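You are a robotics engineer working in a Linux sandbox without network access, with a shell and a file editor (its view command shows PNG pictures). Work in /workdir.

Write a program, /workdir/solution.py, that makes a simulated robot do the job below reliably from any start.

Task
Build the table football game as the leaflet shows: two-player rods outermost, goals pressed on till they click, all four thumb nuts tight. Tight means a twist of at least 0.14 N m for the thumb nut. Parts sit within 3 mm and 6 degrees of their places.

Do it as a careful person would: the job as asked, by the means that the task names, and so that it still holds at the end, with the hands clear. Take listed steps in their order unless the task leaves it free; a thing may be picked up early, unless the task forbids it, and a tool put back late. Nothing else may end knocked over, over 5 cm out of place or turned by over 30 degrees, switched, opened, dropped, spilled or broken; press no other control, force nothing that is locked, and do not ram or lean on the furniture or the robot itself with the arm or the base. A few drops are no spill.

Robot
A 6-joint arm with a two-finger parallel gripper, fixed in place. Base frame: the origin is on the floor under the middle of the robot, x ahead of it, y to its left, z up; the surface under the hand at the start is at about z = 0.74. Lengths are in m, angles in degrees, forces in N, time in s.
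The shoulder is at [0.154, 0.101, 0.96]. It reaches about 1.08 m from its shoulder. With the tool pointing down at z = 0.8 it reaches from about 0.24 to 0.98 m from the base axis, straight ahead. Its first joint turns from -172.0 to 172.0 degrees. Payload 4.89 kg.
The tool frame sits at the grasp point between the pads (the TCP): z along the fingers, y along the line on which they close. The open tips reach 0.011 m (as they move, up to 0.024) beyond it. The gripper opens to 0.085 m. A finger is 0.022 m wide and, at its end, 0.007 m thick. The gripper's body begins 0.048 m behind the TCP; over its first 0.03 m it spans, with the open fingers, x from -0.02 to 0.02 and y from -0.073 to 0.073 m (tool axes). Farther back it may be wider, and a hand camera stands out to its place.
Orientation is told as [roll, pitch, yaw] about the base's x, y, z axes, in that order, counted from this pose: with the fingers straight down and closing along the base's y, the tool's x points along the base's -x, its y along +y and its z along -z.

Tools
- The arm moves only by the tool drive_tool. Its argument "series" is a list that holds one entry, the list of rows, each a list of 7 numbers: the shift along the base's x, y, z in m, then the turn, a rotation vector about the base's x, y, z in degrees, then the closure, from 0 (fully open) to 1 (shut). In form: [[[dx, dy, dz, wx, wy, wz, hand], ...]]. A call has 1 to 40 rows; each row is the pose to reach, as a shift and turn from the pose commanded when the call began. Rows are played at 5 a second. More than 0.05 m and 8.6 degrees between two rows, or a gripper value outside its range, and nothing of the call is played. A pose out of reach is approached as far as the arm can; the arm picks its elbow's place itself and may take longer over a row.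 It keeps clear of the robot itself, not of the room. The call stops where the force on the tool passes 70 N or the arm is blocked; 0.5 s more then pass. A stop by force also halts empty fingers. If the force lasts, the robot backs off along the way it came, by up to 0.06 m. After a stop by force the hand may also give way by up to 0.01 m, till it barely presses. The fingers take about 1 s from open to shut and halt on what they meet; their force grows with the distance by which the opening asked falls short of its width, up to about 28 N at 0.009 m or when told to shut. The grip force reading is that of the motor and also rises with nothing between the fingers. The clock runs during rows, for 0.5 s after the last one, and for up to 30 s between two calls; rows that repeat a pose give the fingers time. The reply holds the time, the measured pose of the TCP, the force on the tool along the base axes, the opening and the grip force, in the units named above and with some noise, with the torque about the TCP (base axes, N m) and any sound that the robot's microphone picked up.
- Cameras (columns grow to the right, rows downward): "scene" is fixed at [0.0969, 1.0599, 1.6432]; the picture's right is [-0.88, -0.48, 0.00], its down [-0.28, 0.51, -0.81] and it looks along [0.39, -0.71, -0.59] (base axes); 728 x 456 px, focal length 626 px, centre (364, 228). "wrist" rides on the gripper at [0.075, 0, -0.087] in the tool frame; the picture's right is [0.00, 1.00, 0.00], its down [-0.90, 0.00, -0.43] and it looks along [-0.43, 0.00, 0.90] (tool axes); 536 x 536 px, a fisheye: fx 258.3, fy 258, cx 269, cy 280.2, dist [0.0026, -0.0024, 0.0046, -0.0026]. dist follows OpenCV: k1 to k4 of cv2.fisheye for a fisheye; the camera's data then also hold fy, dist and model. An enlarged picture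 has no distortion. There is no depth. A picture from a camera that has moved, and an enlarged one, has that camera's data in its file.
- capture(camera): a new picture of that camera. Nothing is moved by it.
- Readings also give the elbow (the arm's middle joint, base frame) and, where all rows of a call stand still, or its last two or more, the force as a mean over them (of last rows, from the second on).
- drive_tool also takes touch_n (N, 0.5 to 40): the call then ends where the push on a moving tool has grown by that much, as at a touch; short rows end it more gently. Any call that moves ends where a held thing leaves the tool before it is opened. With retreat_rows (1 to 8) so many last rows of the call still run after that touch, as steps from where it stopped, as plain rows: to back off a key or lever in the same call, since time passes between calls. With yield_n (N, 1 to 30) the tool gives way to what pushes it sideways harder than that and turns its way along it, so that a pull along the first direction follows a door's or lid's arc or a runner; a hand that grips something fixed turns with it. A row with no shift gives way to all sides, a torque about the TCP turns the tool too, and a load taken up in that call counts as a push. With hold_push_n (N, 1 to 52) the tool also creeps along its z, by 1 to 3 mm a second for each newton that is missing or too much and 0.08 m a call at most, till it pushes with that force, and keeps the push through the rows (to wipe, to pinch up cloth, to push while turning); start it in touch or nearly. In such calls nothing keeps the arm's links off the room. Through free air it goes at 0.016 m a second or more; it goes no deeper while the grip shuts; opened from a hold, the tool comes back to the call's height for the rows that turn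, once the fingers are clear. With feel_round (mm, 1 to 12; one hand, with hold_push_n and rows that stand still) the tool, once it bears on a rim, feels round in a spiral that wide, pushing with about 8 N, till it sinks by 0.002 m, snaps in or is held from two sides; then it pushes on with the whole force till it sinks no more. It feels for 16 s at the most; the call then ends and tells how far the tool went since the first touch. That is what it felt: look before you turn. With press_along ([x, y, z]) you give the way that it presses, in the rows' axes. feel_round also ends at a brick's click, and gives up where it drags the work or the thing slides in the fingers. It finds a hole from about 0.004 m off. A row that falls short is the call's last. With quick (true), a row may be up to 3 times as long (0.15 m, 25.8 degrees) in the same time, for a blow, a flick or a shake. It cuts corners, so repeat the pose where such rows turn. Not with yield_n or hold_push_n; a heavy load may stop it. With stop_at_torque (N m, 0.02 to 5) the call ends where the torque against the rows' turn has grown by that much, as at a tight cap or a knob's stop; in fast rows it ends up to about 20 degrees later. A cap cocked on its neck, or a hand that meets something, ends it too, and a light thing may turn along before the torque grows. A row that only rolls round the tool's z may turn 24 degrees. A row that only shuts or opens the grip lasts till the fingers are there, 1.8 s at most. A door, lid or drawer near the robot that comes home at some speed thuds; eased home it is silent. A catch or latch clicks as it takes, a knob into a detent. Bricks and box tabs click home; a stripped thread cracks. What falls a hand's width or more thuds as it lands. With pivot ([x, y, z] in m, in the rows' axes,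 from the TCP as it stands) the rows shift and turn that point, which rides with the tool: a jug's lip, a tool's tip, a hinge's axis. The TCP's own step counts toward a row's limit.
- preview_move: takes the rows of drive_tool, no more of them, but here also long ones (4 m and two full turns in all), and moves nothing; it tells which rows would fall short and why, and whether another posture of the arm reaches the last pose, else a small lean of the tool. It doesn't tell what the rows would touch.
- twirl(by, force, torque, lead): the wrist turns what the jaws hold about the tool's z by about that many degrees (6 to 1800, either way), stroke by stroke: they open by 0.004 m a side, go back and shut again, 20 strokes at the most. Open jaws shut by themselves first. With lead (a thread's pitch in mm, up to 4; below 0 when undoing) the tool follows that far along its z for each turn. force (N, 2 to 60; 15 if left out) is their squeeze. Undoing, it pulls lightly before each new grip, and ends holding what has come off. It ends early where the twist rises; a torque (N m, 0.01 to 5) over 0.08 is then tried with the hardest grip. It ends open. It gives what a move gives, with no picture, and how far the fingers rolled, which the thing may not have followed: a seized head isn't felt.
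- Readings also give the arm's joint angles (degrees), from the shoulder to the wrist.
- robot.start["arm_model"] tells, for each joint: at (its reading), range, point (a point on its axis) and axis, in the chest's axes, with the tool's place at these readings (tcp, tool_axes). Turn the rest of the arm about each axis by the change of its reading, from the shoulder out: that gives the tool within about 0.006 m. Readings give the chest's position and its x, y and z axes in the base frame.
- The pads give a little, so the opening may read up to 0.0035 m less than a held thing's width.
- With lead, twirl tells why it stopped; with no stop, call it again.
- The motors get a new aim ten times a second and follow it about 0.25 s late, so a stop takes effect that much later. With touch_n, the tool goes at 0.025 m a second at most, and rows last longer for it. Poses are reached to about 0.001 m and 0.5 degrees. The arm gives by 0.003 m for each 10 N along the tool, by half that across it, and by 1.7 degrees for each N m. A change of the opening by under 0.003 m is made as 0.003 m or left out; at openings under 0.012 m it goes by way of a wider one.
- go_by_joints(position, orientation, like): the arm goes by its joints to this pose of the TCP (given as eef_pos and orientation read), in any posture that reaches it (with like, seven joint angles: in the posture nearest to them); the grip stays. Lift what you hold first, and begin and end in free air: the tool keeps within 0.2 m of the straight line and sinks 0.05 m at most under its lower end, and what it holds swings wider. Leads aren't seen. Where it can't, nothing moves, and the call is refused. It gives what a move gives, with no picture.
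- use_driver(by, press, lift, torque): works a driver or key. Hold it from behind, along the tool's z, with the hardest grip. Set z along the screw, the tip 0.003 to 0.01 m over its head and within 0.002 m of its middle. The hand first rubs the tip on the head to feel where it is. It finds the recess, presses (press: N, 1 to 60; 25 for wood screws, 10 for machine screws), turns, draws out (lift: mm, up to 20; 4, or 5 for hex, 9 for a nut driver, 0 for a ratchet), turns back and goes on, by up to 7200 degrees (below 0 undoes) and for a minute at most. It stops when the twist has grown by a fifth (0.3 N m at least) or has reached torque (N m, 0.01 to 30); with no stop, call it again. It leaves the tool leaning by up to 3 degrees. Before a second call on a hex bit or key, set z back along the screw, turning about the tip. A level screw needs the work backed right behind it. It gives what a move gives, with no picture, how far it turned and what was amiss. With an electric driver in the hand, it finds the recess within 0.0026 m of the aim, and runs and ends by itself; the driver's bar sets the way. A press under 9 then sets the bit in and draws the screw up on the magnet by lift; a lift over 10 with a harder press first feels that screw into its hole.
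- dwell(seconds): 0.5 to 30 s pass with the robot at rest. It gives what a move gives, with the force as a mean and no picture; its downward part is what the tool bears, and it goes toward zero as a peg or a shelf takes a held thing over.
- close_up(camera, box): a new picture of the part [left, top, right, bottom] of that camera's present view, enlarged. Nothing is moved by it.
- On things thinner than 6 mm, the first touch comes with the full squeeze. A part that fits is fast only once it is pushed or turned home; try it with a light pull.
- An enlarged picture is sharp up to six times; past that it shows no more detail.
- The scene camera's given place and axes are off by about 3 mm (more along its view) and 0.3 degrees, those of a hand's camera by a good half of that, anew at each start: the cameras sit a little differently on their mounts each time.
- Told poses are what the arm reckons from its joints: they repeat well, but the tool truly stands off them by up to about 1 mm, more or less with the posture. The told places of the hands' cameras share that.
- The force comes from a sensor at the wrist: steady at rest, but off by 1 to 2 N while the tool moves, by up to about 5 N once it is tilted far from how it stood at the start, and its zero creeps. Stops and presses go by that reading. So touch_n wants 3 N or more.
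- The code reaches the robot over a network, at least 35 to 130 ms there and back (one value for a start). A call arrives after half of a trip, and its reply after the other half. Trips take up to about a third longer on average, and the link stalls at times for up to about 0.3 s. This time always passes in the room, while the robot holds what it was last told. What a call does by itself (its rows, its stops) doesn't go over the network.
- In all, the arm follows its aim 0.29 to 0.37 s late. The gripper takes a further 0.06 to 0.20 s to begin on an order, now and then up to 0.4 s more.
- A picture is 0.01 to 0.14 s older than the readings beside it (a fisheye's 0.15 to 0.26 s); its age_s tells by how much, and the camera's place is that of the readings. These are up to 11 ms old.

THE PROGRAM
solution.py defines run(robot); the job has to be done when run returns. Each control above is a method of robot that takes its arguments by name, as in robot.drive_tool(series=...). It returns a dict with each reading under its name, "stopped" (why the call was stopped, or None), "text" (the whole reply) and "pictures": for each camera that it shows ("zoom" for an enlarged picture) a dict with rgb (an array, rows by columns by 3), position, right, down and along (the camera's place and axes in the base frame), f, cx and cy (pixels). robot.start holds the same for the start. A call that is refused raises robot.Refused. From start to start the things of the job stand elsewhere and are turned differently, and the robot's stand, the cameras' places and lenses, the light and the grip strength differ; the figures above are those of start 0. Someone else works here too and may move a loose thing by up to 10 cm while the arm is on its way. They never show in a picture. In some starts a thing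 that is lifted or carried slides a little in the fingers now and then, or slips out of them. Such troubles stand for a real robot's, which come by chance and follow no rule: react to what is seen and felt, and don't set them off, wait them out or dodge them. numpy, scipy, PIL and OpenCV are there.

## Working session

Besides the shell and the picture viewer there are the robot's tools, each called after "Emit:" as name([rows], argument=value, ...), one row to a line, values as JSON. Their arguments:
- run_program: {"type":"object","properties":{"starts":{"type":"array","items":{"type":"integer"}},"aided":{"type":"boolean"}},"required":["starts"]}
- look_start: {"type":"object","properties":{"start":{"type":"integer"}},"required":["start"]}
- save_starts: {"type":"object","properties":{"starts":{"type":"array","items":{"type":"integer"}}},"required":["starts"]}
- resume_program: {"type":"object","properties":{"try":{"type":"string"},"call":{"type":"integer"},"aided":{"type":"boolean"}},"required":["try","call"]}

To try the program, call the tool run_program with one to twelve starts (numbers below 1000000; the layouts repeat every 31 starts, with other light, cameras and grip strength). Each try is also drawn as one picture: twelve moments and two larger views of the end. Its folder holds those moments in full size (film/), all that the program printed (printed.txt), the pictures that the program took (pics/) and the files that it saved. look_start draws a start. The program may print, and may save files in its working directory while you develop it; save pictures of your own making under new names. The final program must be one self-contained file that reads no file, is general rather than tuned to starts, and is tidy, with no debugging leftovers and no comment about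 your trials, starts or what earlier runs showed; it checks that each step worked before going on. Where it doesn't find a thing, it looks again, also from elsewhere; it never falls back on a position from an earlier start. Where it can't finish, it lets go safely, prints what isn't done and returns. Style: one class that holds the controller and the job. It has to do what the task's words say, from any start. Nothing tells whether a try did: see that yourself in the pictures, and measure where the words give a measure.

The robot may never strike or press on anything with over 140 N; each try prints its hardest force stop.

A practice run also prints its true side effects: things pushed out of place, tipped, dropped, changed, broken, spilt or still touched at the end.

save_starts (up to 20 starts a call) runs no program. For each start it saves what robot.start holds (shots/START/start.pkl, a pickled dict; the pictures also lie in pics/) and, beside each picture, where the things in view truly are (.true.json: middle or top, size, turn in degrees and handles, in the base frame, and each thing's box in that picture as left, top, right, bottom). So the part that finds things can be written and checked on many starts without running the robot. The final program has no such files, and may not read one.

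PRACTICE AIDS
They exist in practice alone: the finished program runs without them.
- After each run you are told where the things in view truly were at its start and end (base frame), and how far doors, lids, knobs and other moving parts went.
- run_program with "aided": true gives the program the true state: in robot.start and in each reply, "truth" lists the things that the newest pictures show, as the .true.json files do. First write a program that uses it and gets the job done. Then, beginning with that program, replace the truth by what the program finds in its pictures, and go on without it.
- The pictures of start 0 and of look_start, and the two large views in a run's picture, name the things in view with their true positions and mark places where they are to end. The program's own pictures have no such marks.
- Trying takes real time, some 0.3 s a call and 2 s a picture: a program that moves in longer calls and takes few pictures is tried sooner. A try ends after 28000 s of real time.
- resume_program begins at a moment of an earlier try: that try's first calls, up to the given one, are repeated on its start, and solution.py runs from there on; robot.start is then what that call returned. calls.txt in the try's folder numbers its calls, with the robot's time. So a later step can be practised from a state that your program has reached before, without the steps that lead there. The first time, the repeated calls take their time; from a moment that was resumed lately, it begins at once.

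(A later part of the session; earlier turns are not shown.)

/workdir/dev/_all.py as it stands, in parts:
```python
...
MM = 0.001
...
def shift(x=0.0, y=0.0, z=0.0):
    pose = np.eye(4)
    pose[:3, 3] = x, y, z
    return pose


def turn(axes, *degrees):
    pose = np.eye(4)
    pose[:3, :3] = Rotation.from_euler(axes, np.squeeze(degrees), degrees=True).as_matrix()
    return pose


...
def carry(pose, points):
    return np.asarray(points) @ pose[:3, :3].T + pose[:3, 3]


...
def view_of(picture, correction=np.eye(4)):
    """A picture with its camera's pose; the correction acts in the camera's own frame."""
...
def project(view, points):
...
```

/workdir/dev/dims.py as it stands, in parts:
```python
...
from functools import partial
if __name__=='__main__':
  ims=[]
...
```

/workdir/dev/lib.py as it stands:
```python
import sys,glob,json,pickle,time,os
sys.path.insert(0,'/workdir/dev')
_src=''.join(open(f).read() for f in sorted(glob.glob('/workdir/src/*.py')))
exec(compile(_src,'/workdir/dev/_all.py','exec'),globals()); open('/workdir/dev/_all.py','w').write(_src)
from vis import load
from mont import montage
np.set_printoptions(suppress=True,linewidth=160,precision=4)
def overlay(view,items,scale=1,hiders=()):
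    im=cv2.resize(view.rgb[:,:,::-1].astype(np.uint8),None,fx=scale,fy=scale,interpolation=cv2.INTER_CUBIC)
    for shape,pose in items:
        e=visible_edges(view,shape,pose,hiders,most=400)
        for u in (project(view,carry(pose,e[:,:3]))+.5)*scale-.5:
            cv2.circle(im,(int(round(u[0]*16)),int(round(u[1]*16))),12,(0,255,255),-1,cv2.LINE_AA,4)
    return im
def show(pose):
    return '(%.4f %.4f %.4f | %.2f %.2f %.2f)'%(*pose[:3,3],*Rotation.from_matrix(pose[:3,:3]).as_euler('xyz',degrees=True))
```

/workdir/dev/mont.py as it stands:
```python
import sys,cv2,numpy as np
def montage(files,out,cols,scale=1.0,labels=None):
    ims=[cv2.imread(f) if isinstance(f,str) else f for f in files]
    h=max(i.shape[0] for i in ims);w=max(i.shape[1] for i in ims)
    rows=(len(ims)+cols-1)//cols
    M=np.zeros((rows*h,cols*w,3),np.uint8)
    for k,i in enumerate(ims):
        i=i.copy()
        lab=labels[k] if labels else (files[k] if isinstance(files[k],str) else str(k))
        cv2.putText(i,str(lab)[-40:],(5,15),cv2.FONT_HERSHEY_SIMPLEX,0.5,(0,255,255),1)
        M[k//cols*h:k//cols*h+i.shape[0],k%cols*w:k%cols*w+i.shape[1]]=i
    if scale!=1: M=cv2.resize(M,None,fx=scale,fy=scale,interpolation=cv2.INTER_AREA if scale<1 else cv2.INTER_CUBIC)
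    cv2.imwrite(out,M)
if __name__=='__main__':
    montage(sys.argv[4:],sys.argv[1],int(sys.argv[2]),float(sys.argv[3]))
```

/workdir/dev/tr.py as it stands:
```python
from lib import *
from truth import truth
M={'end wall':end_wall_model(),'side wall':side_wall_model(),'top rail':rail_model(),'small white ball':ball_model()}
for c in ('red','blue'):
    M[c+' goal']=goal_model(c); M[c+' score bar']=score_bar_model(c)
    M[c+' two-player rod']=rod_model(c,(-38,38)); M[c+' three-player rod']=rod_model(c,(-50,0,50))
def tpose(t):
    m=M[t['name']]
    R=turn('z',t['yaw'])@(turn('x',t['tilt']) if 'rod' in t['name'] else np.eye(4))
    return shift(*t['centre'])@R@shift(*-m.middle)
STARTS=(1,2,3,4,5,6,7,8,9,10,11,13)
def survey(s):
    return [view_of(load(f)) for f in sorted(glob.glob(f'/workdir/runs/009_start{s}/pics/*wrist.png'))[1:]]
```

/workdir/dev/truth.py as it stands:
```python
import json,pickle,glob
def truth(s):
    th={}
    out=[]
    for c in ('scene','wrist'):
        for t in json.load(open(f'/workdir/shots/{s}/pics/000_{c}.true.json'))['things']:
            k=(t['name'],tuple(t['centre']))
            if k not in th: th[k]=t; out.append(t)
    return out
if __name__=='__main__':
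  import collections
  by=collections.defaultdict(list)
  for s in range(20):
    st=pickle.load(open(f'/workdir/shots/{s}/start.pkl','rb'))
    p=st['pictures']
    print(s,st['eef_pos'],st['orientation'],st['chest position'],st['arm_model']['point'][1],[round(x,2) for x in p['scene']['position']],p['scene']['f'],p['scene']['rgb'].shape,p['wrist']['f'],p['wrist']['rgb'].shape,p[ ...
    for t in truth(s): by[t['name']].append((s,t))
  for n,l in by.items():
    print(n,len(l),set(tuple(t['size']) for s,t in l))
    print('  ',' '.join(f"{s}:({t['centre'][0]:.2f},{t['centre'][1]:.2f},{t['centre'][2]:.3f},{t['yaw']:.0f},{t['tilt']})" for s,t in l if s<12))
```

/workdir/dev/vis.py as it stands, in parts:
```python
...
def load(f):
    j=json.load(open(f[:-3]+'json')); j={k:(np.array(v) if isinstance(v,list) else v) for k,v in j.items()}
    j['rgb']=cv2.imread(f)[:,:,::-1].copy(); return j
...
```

View /workdir/dev/m1.png

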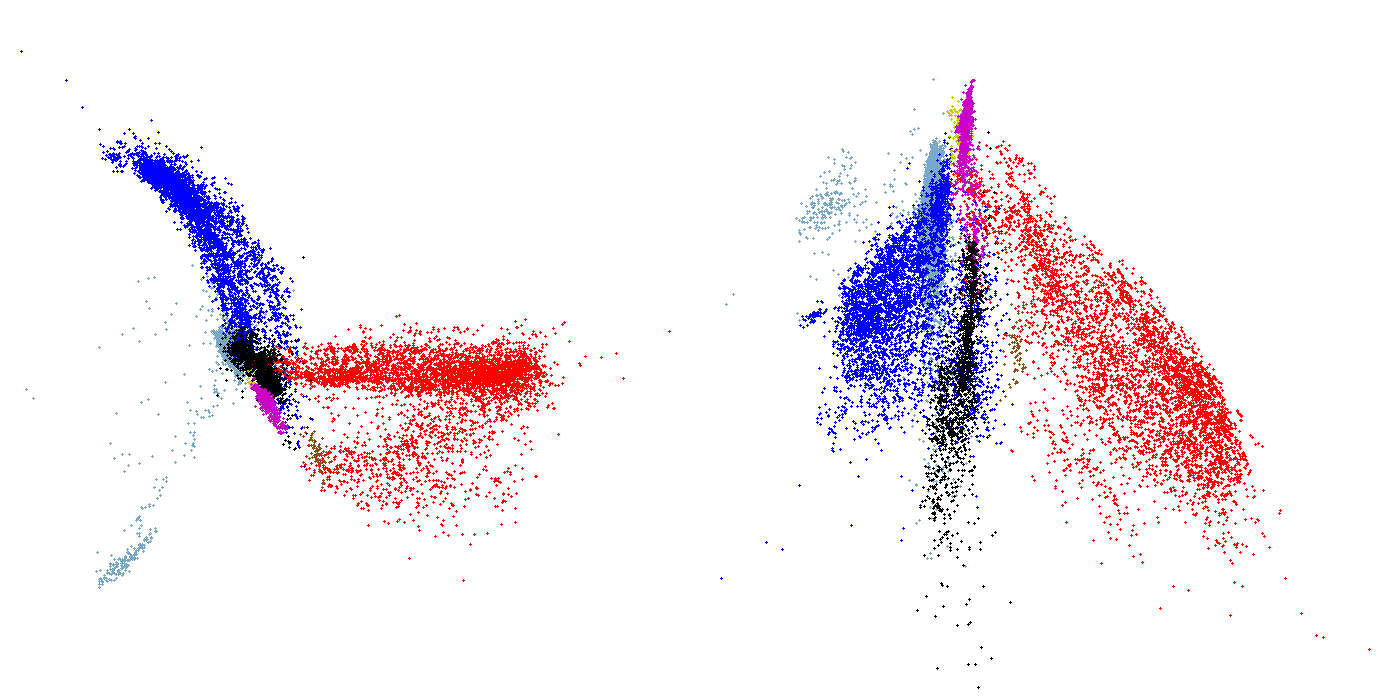

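```bash
cd /workdir; cat > dev/col2.py <<'E'
from tr import *
def classes(view):
    logs=np.log(cv2.GaussianBlur(view.rgb,(0,0),0.7)+4)
    red,blue,light=logs[...,0]-logs[...,1],logs[...,2]-logs[...,1],logs[...,1]
    table=(red<-0.02)&(red>-0.35)&(blue>-0.03)&(blue<0.22)&(light>np.log(55))
    table[340:]=False
    red,blue,light=(c-np.median(c[table]) for c in (red,blue,light))
    return red,blue,light
ims=[]
for s,k in ((2,1),(7,3),(8,3),(3,3),(9,0),(6,2)):
    v=survey(s)[k]
    u,w,L=classes(v)
    warm=u-w
    C={}
    C['red']=(u>0.35)&(w>-0.4*u)
    C['blue']=(w>0.2)&(u<0.12)
    C['green']=(u<-0.15)&(w<-0.25)
    C['white']=(warm>0.17)&(warm<0.52)&(u>0.05)&(w<-0.04)&(L>-0.2)
    C['black']=(np.hypot(u-0.12,w+0.05)<0.2)&(L<-0.2)&((warm>0.14)|(L<-0.95))
    C['brown']=(u>0.3)&(w<-0.4*u)&(w>-0.95*u)
    C['wood']=(u>0.2)&(w<=-0.95*u)&(w>-2*u)&(warm>0.52)
    C['brass']=(u>0.05)&(w<=-2*u)&(warm>0.52)
    col={'red':(0,0,255),'blue':(255,0,0),'green':(0,200,0),'white':(255,255,255),'black':(0,0,0),'brown':(20,60,140),'wood':(120,190,240),'brass':(0,255,255)}
    im=np.full((536,536,3),128,np.uint8)
    for c,m in C.items(): im[m]=col[c]
    ims+=[v.rgb[:400,:,::-1].astype(np.uint8),im[:400]]
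montage(ims,'/workdir/dev/m1.png',4,0.93)
E
cd dev; python col2.py
```

```text
(no output)
```

View /workdir/dev/m1.png

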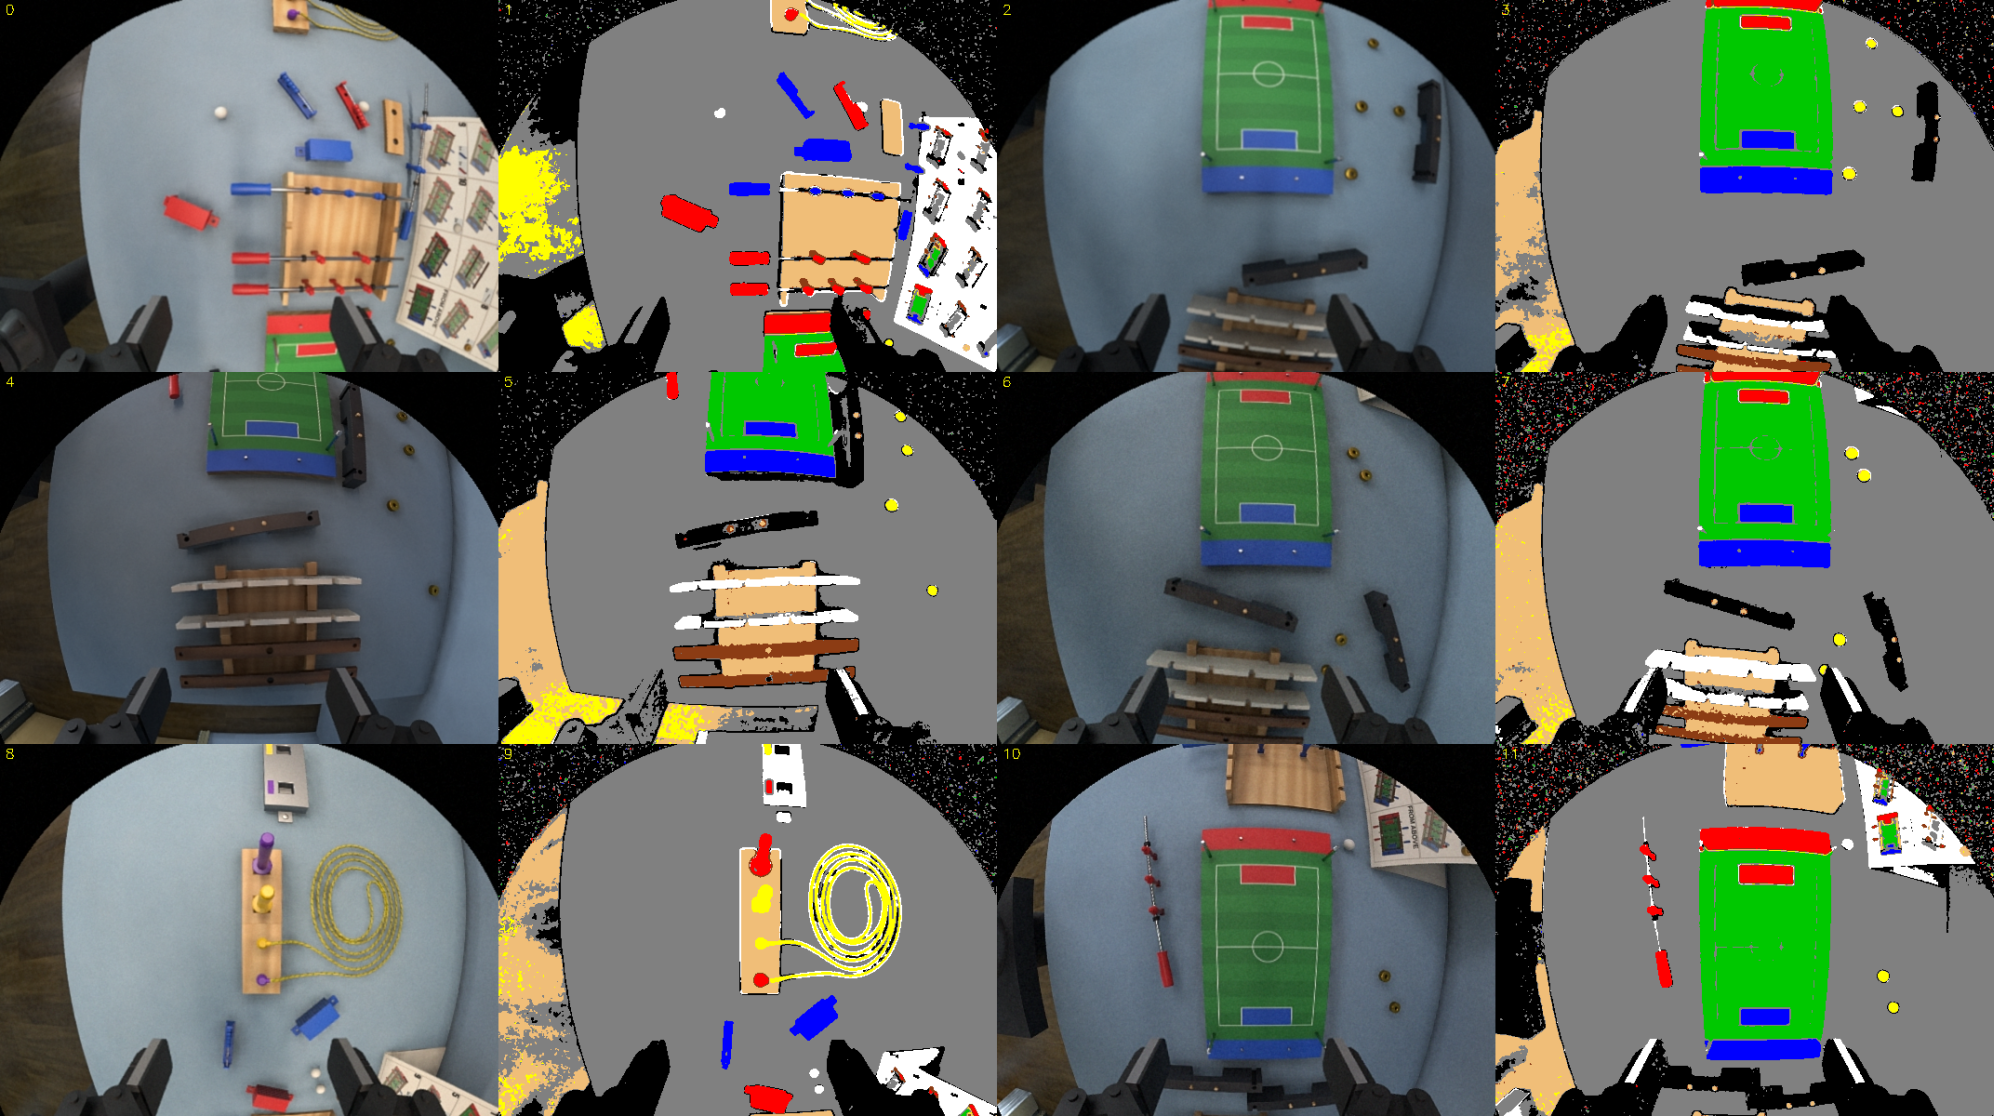

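```bash
cd /workdir; sed -n 20,60p dev/vis.py; cat > dev/props.py <<'E'
from tr import *
def rect(v,F,xr,yr,res,step=20):
    xs=np.arange(xr[0],xr[1],res); ys=np.arange(yr[1],yr[0],-res)
    g=np.stack([*np.meshgrid(xs,ys),np.zeros((len(ys),len(xs)))],-1)*MM
    im=cv2.remap(v.rgb,*project(v,carry(F,g)).astype(np.float32).transpose(2,0,1),cv2.INTER_CUBIC).clip(0,255).astype(np.uint8)[:,:,::-1].copy()
    for x in range(int(np.ceil(xr[0]/step))*step,xr[1],step):
        for y in range(int(np.ceil(yr[0]/step))*step,yr[1],step):
            p=(int((x-xr[0])/res),int((yr[1]-y)/res)); cv2.circle(im,p,1,(0,255,255) if x and y else (0,0,255),-1)
        if x%(2*step)==0: cv2.putText(im,str(x),(int((x-xr[0])/res)-10,im.shape[0]-5),0,0.35,(0,255,255))
    for y in range(int(np.ceil(yr[0]/step))*step,yr[1],step):
        if y%(2*step)==0: cv2.putText(im,str(y),(0,int((yr[1]-y)/res)+4),0,0.35,(0,255,255))
    return im
if __name__=='__main__':
    s=6; T={t['name']:t for t in truth(s)}
    P=tpose(T['blue two-player rod'])@shift(25*MM,0,0); print(show(P))
    V=survey(s)
    ims=[rect(V[k],P@shift(z=z*MM),(-130,130),(-140,140),0.5) for z in (-40,4) for k in (0,1,2)]
    montage(ims,'/workdir/dev/m1.png',3)
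E
cd dev; python props.py
```

```text
    def rect(s,o,ex,ey,xr,yr,res):
        xs=np.arange(xr[0],xr[1],res); ys=np.arange(yr[1],yr[0],-res)
        P=np.array(o)+xs[None,:,None]*np.array(ex)+ys[:,None,None]*np.array(ey)
        uv=s.proj(P).astype(np.float32)
        return cv2.remap(s.rgb,uv[...,0],uv[...,1],cv2.INTER_CUBIC)[:,:,::-1].copy()
OFF=0.5
def grid(im,xr,yr,res,step=0.01,lab=2):
    im=im.copy()
    for k in range(int(np.ceil(xr[0]/step)),int(xr[1]/step)+1):
        u=int(round((k*step-xr[0])/res)); cv2.line(im,(u,0),(u,6 if k%lab else 12),(0,255,255),1)
        if k%lab==0: cv2.putText(im,f'{k*step*1000:.0f}',(u-10,24),0,0.35,(0,255,255),1)
    for k in range(int(np.ceil(yr[0]/step)),int(yr[1]/step)+1):
        v=int(round((yr[1]-k*step)/res)); cv2.line(im,(0,v),(6 if k%lab else 12,v),(0,255,255),1)
        if k%lab==0: cv2.putText(im,f'{k*step*1000:.0f}',(14,v+4),0,0.35,(0,255,255),1)
    return im
(0.6916 0.2886 0.7883 | 0.00 0.00 -91.00)
```

View /workdir/dev/m1.png

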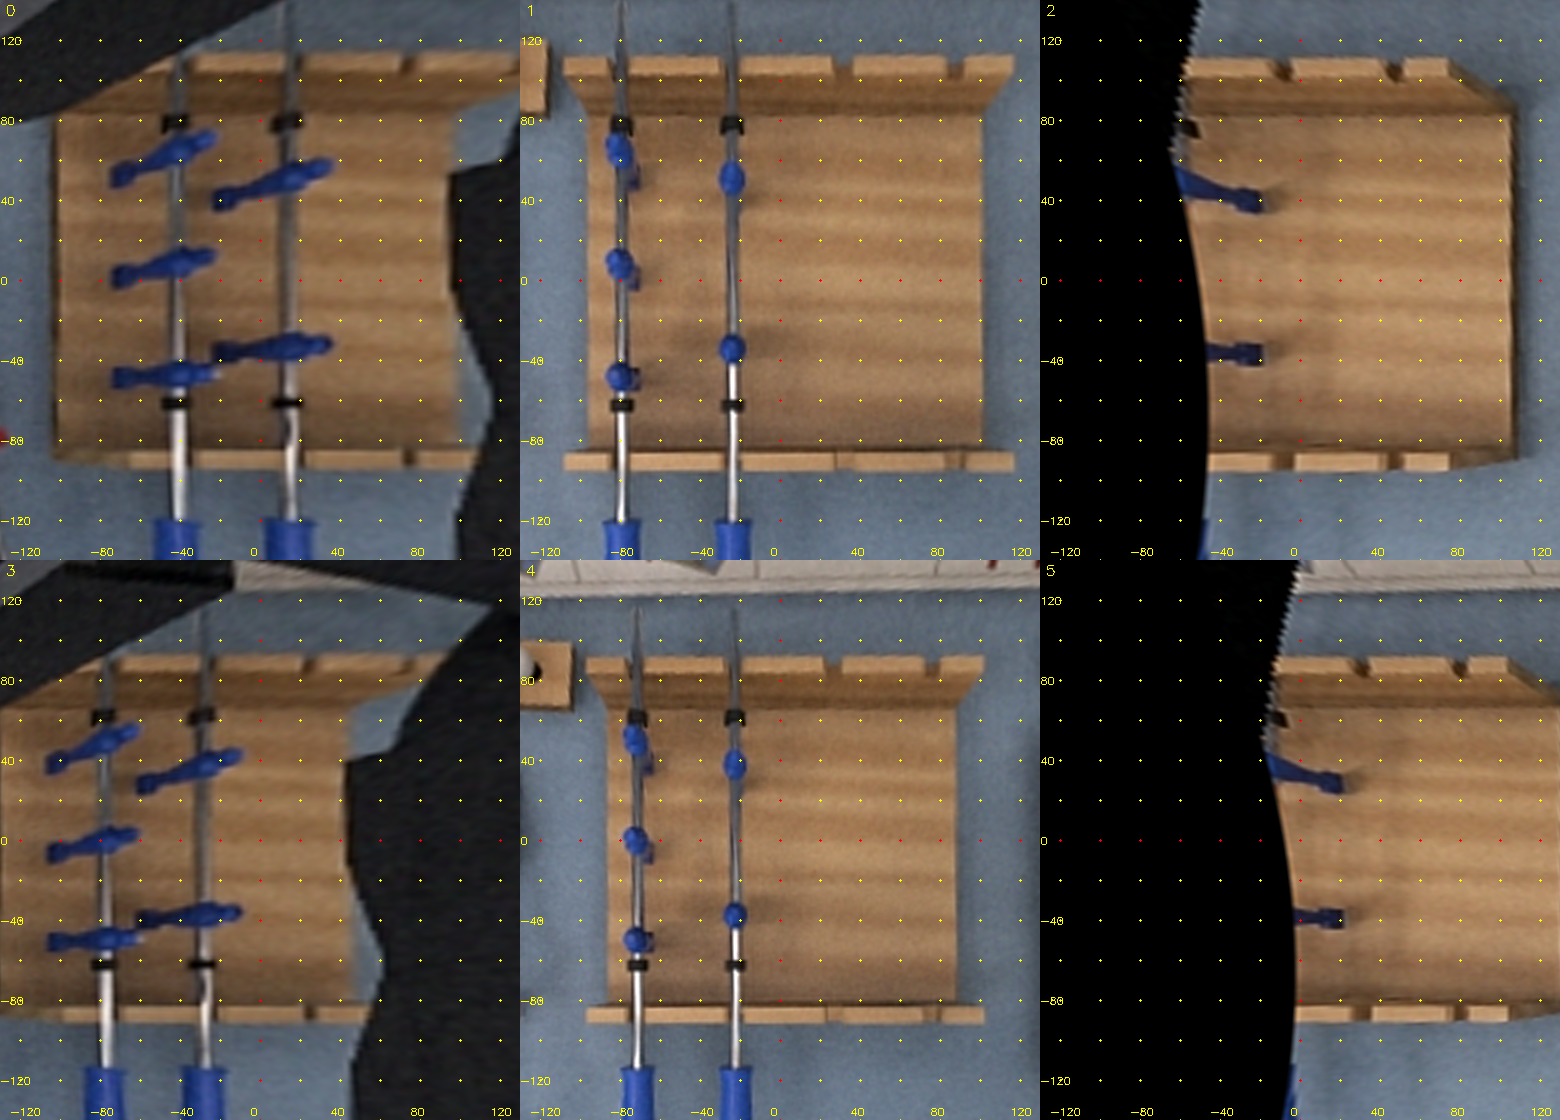

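```bash
cd /workdir/dev; cat > p2.py <<'E'
from props import *
s=4; W=[tpose(t) for t in truth(s) if t['name'] in('side wall','top rail')]
for w in W: print(show(w))
P=W[0].copy(); P[:3,3]=np.mean([w[:3,3] for w in W],0); P[2,3]=0.74
V=survey(s)
ims=[rect(V[k],P@shift(z=z*MM),(-150,150),(-130,130),0.55) for k,z in ((3,8),(3,24),(2,24))]
s=6; V=survey(s)
t=[t for t in truth(s) if 'ball' in t['name'] and t['centre'][2]>0.76][0]; P=shift(*t['centre'][:2],0.74)
ims+=[rect(V[k],P@shift(z=z*MM),(-60,60),(-50,90),0.3,10) for k,z in ((0,14),(1,14))]
V=survey(9)
ims+=[rect(V[0],shift(0.65,0.65,0.76),(-100,200),(-150,250),0.8)]
montage(ims,'/workdir/dev/m1.png',3)
E
python p2.py; python mont.py m2.png 2 1.3 ../shots/3/pics/000_scene.png ../shots/13/pics/000_scene.png ../shots/9/pics/000_scene.png ../shots/2/pics/000_scene.png
```

```text
(0.6040 -0.3400 0.7480 | 0.00 0.00 0.00)
(0.6050 -0.4500 0.7640 | 0.00 0.00 0.00)
(0.6050 -0.3960 0.7480 | 0.00 0.00 0.00)
(0.6050 -0.5040 0.7640 | 0.00 0.00 0.00)
```

View /workdir/dev/m1.png

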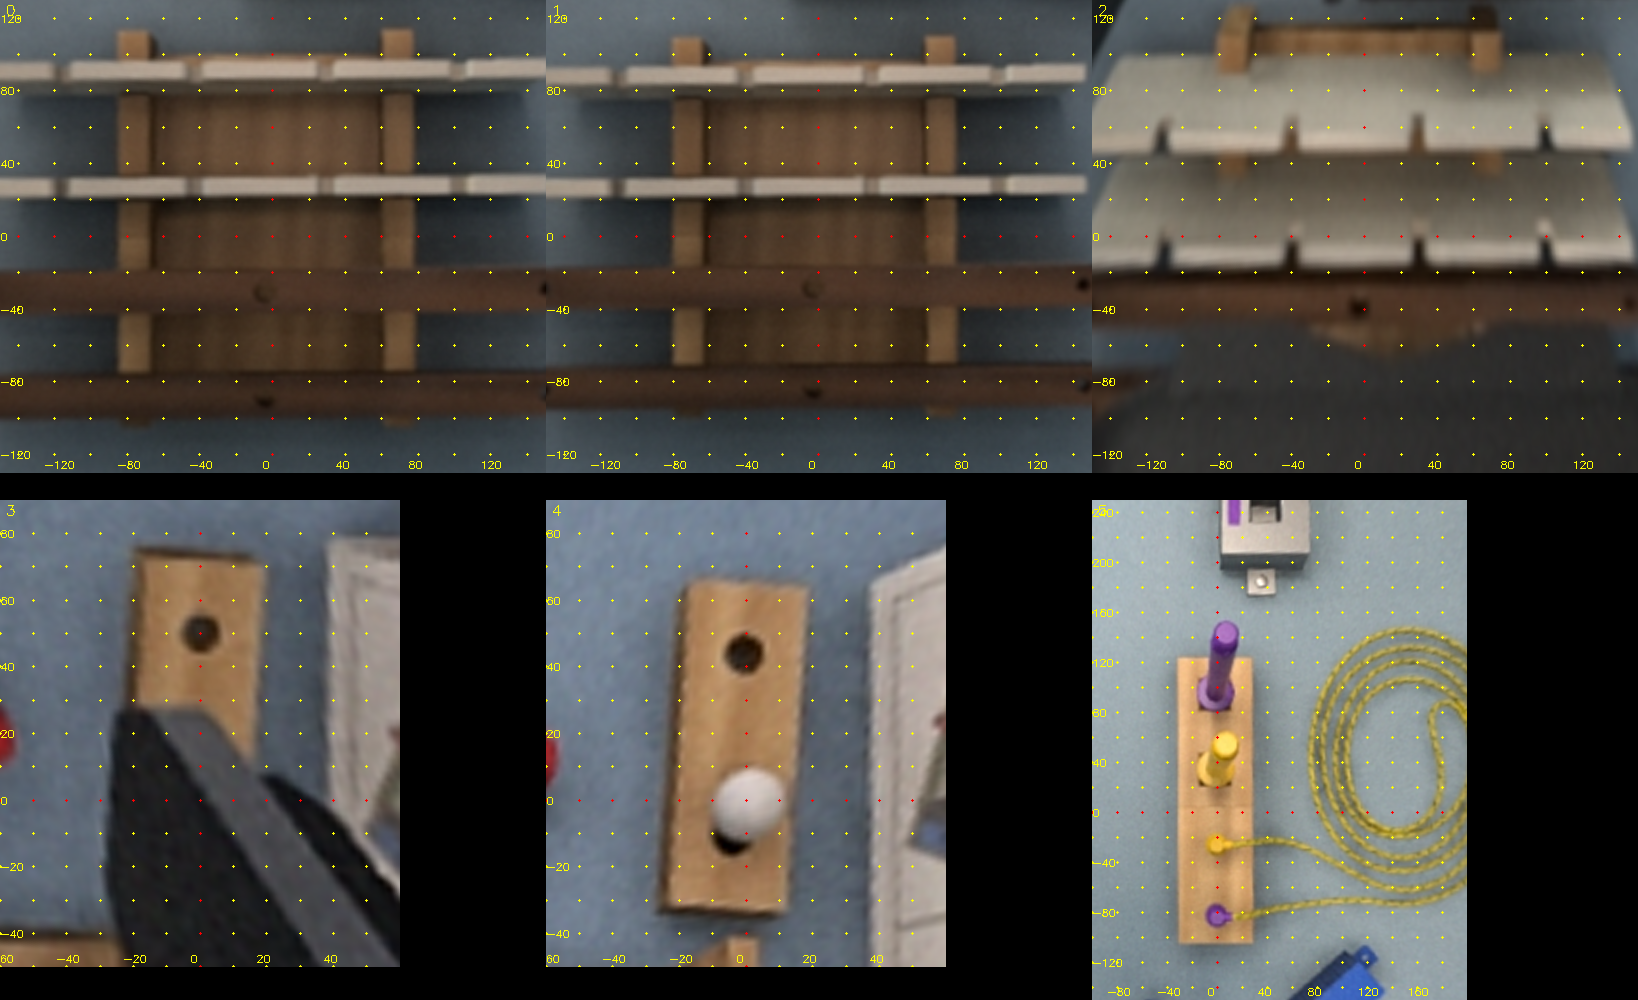

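View /workdir/dev/m2.png

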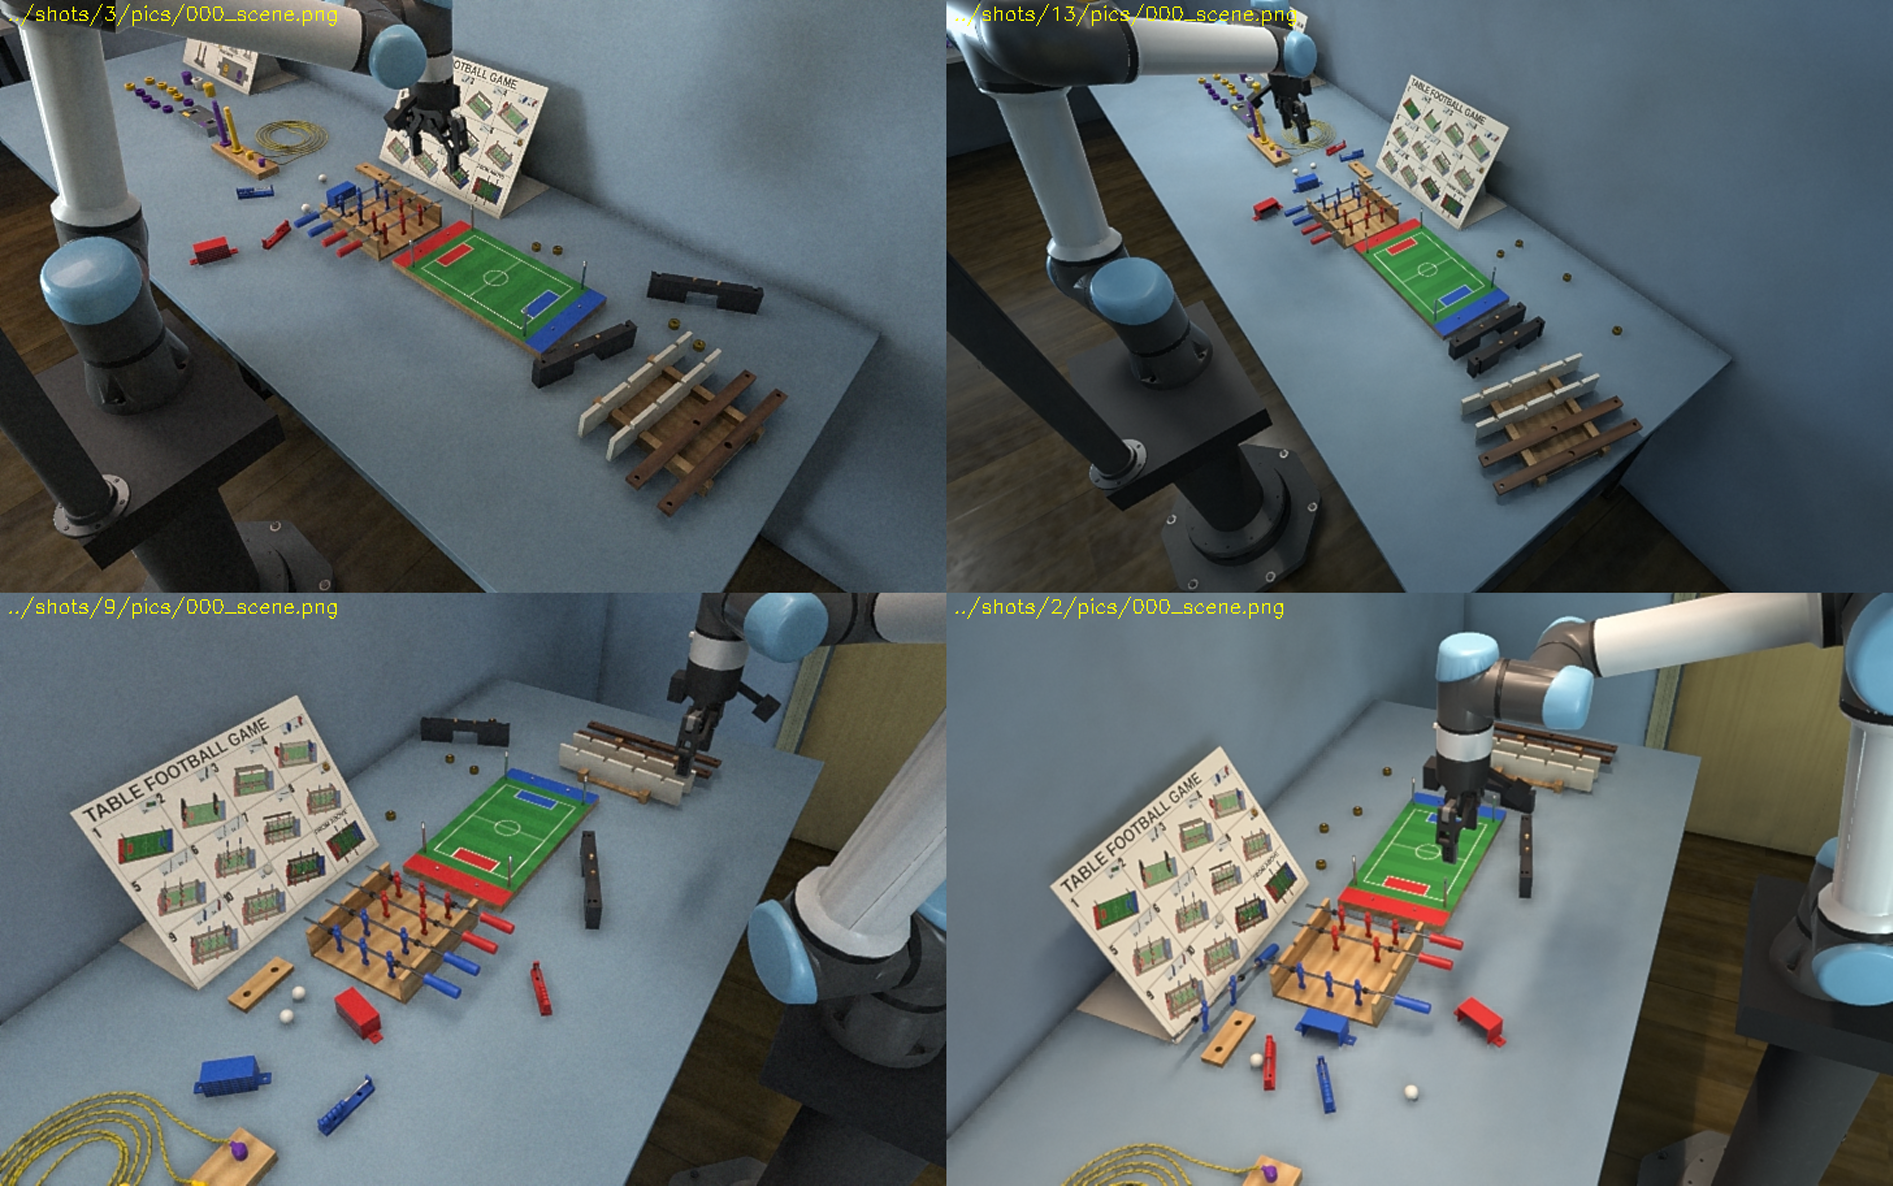

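```bash
cd /workdir/dev; cat > p3.py <<'E'
from props import *
for s,off,pts in ((9,(0,593),[(70,810),(298,696),(379,848),(198,988)]),(2,(946,593),[(1050,885),(1221,746),(1309,886),(1176,1043)]),(13,(946,0),[(1412,74),(1510,127),(1460,229),(1373,169)])):
    v=view_of(load(f'/workdir/shots/{s}/pics/000_scene.png'))
    px=(np.array(pts,float)-off)/1.3
    def f(p):
        P=shift(p[0],p[1],0.74)@turn('z',p[2])@turn('y',p[3])
        w,h=p[4:]
        return (project(v,carry(P,[(0,w/2,h),(0,-w/2,h),(0,-w/2,0),(0,w/2,0)]))-px).ravel()
    r=least_squares(f,[0.85,0.2,0,30,0.38,0.28]); print(s,r.x,np.abs(r.fun).max())
v=view_of(load(f'/workdir/shots/3/pics/000_scene.png'))
for top,foot in (((213,101),(228,152)),((227,104),(244,161))):
    r=least_squares(lambda p:(project(v,np.array([[p[0],p[1],0.76],p]))-np.array([foot,top])/1.3).ravel(),[0.6,0.7,0.9]); print(r.x,r.fun)
E
python p3.py
```

```text
9 [ 0.9039  0.1991 -1.9303 30.4364  0.4172  0.3025] 0.5598244288049372
2 [ 0.941   0.2613 -1.7539 29.3846  0.4151  0.3019] 0.3667971844459146
13 [ 0.844   0.237   2.3117 31.5652  0.4162  0.3052] 0.9443371398075016
[0.5762 0.6433 0.8982] [-0.2047  0.058   0.1933 -0.0547]
[0.577  0.5703 0.9121] [-0.6358  0.1705  0.5958 -0.1598]
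```

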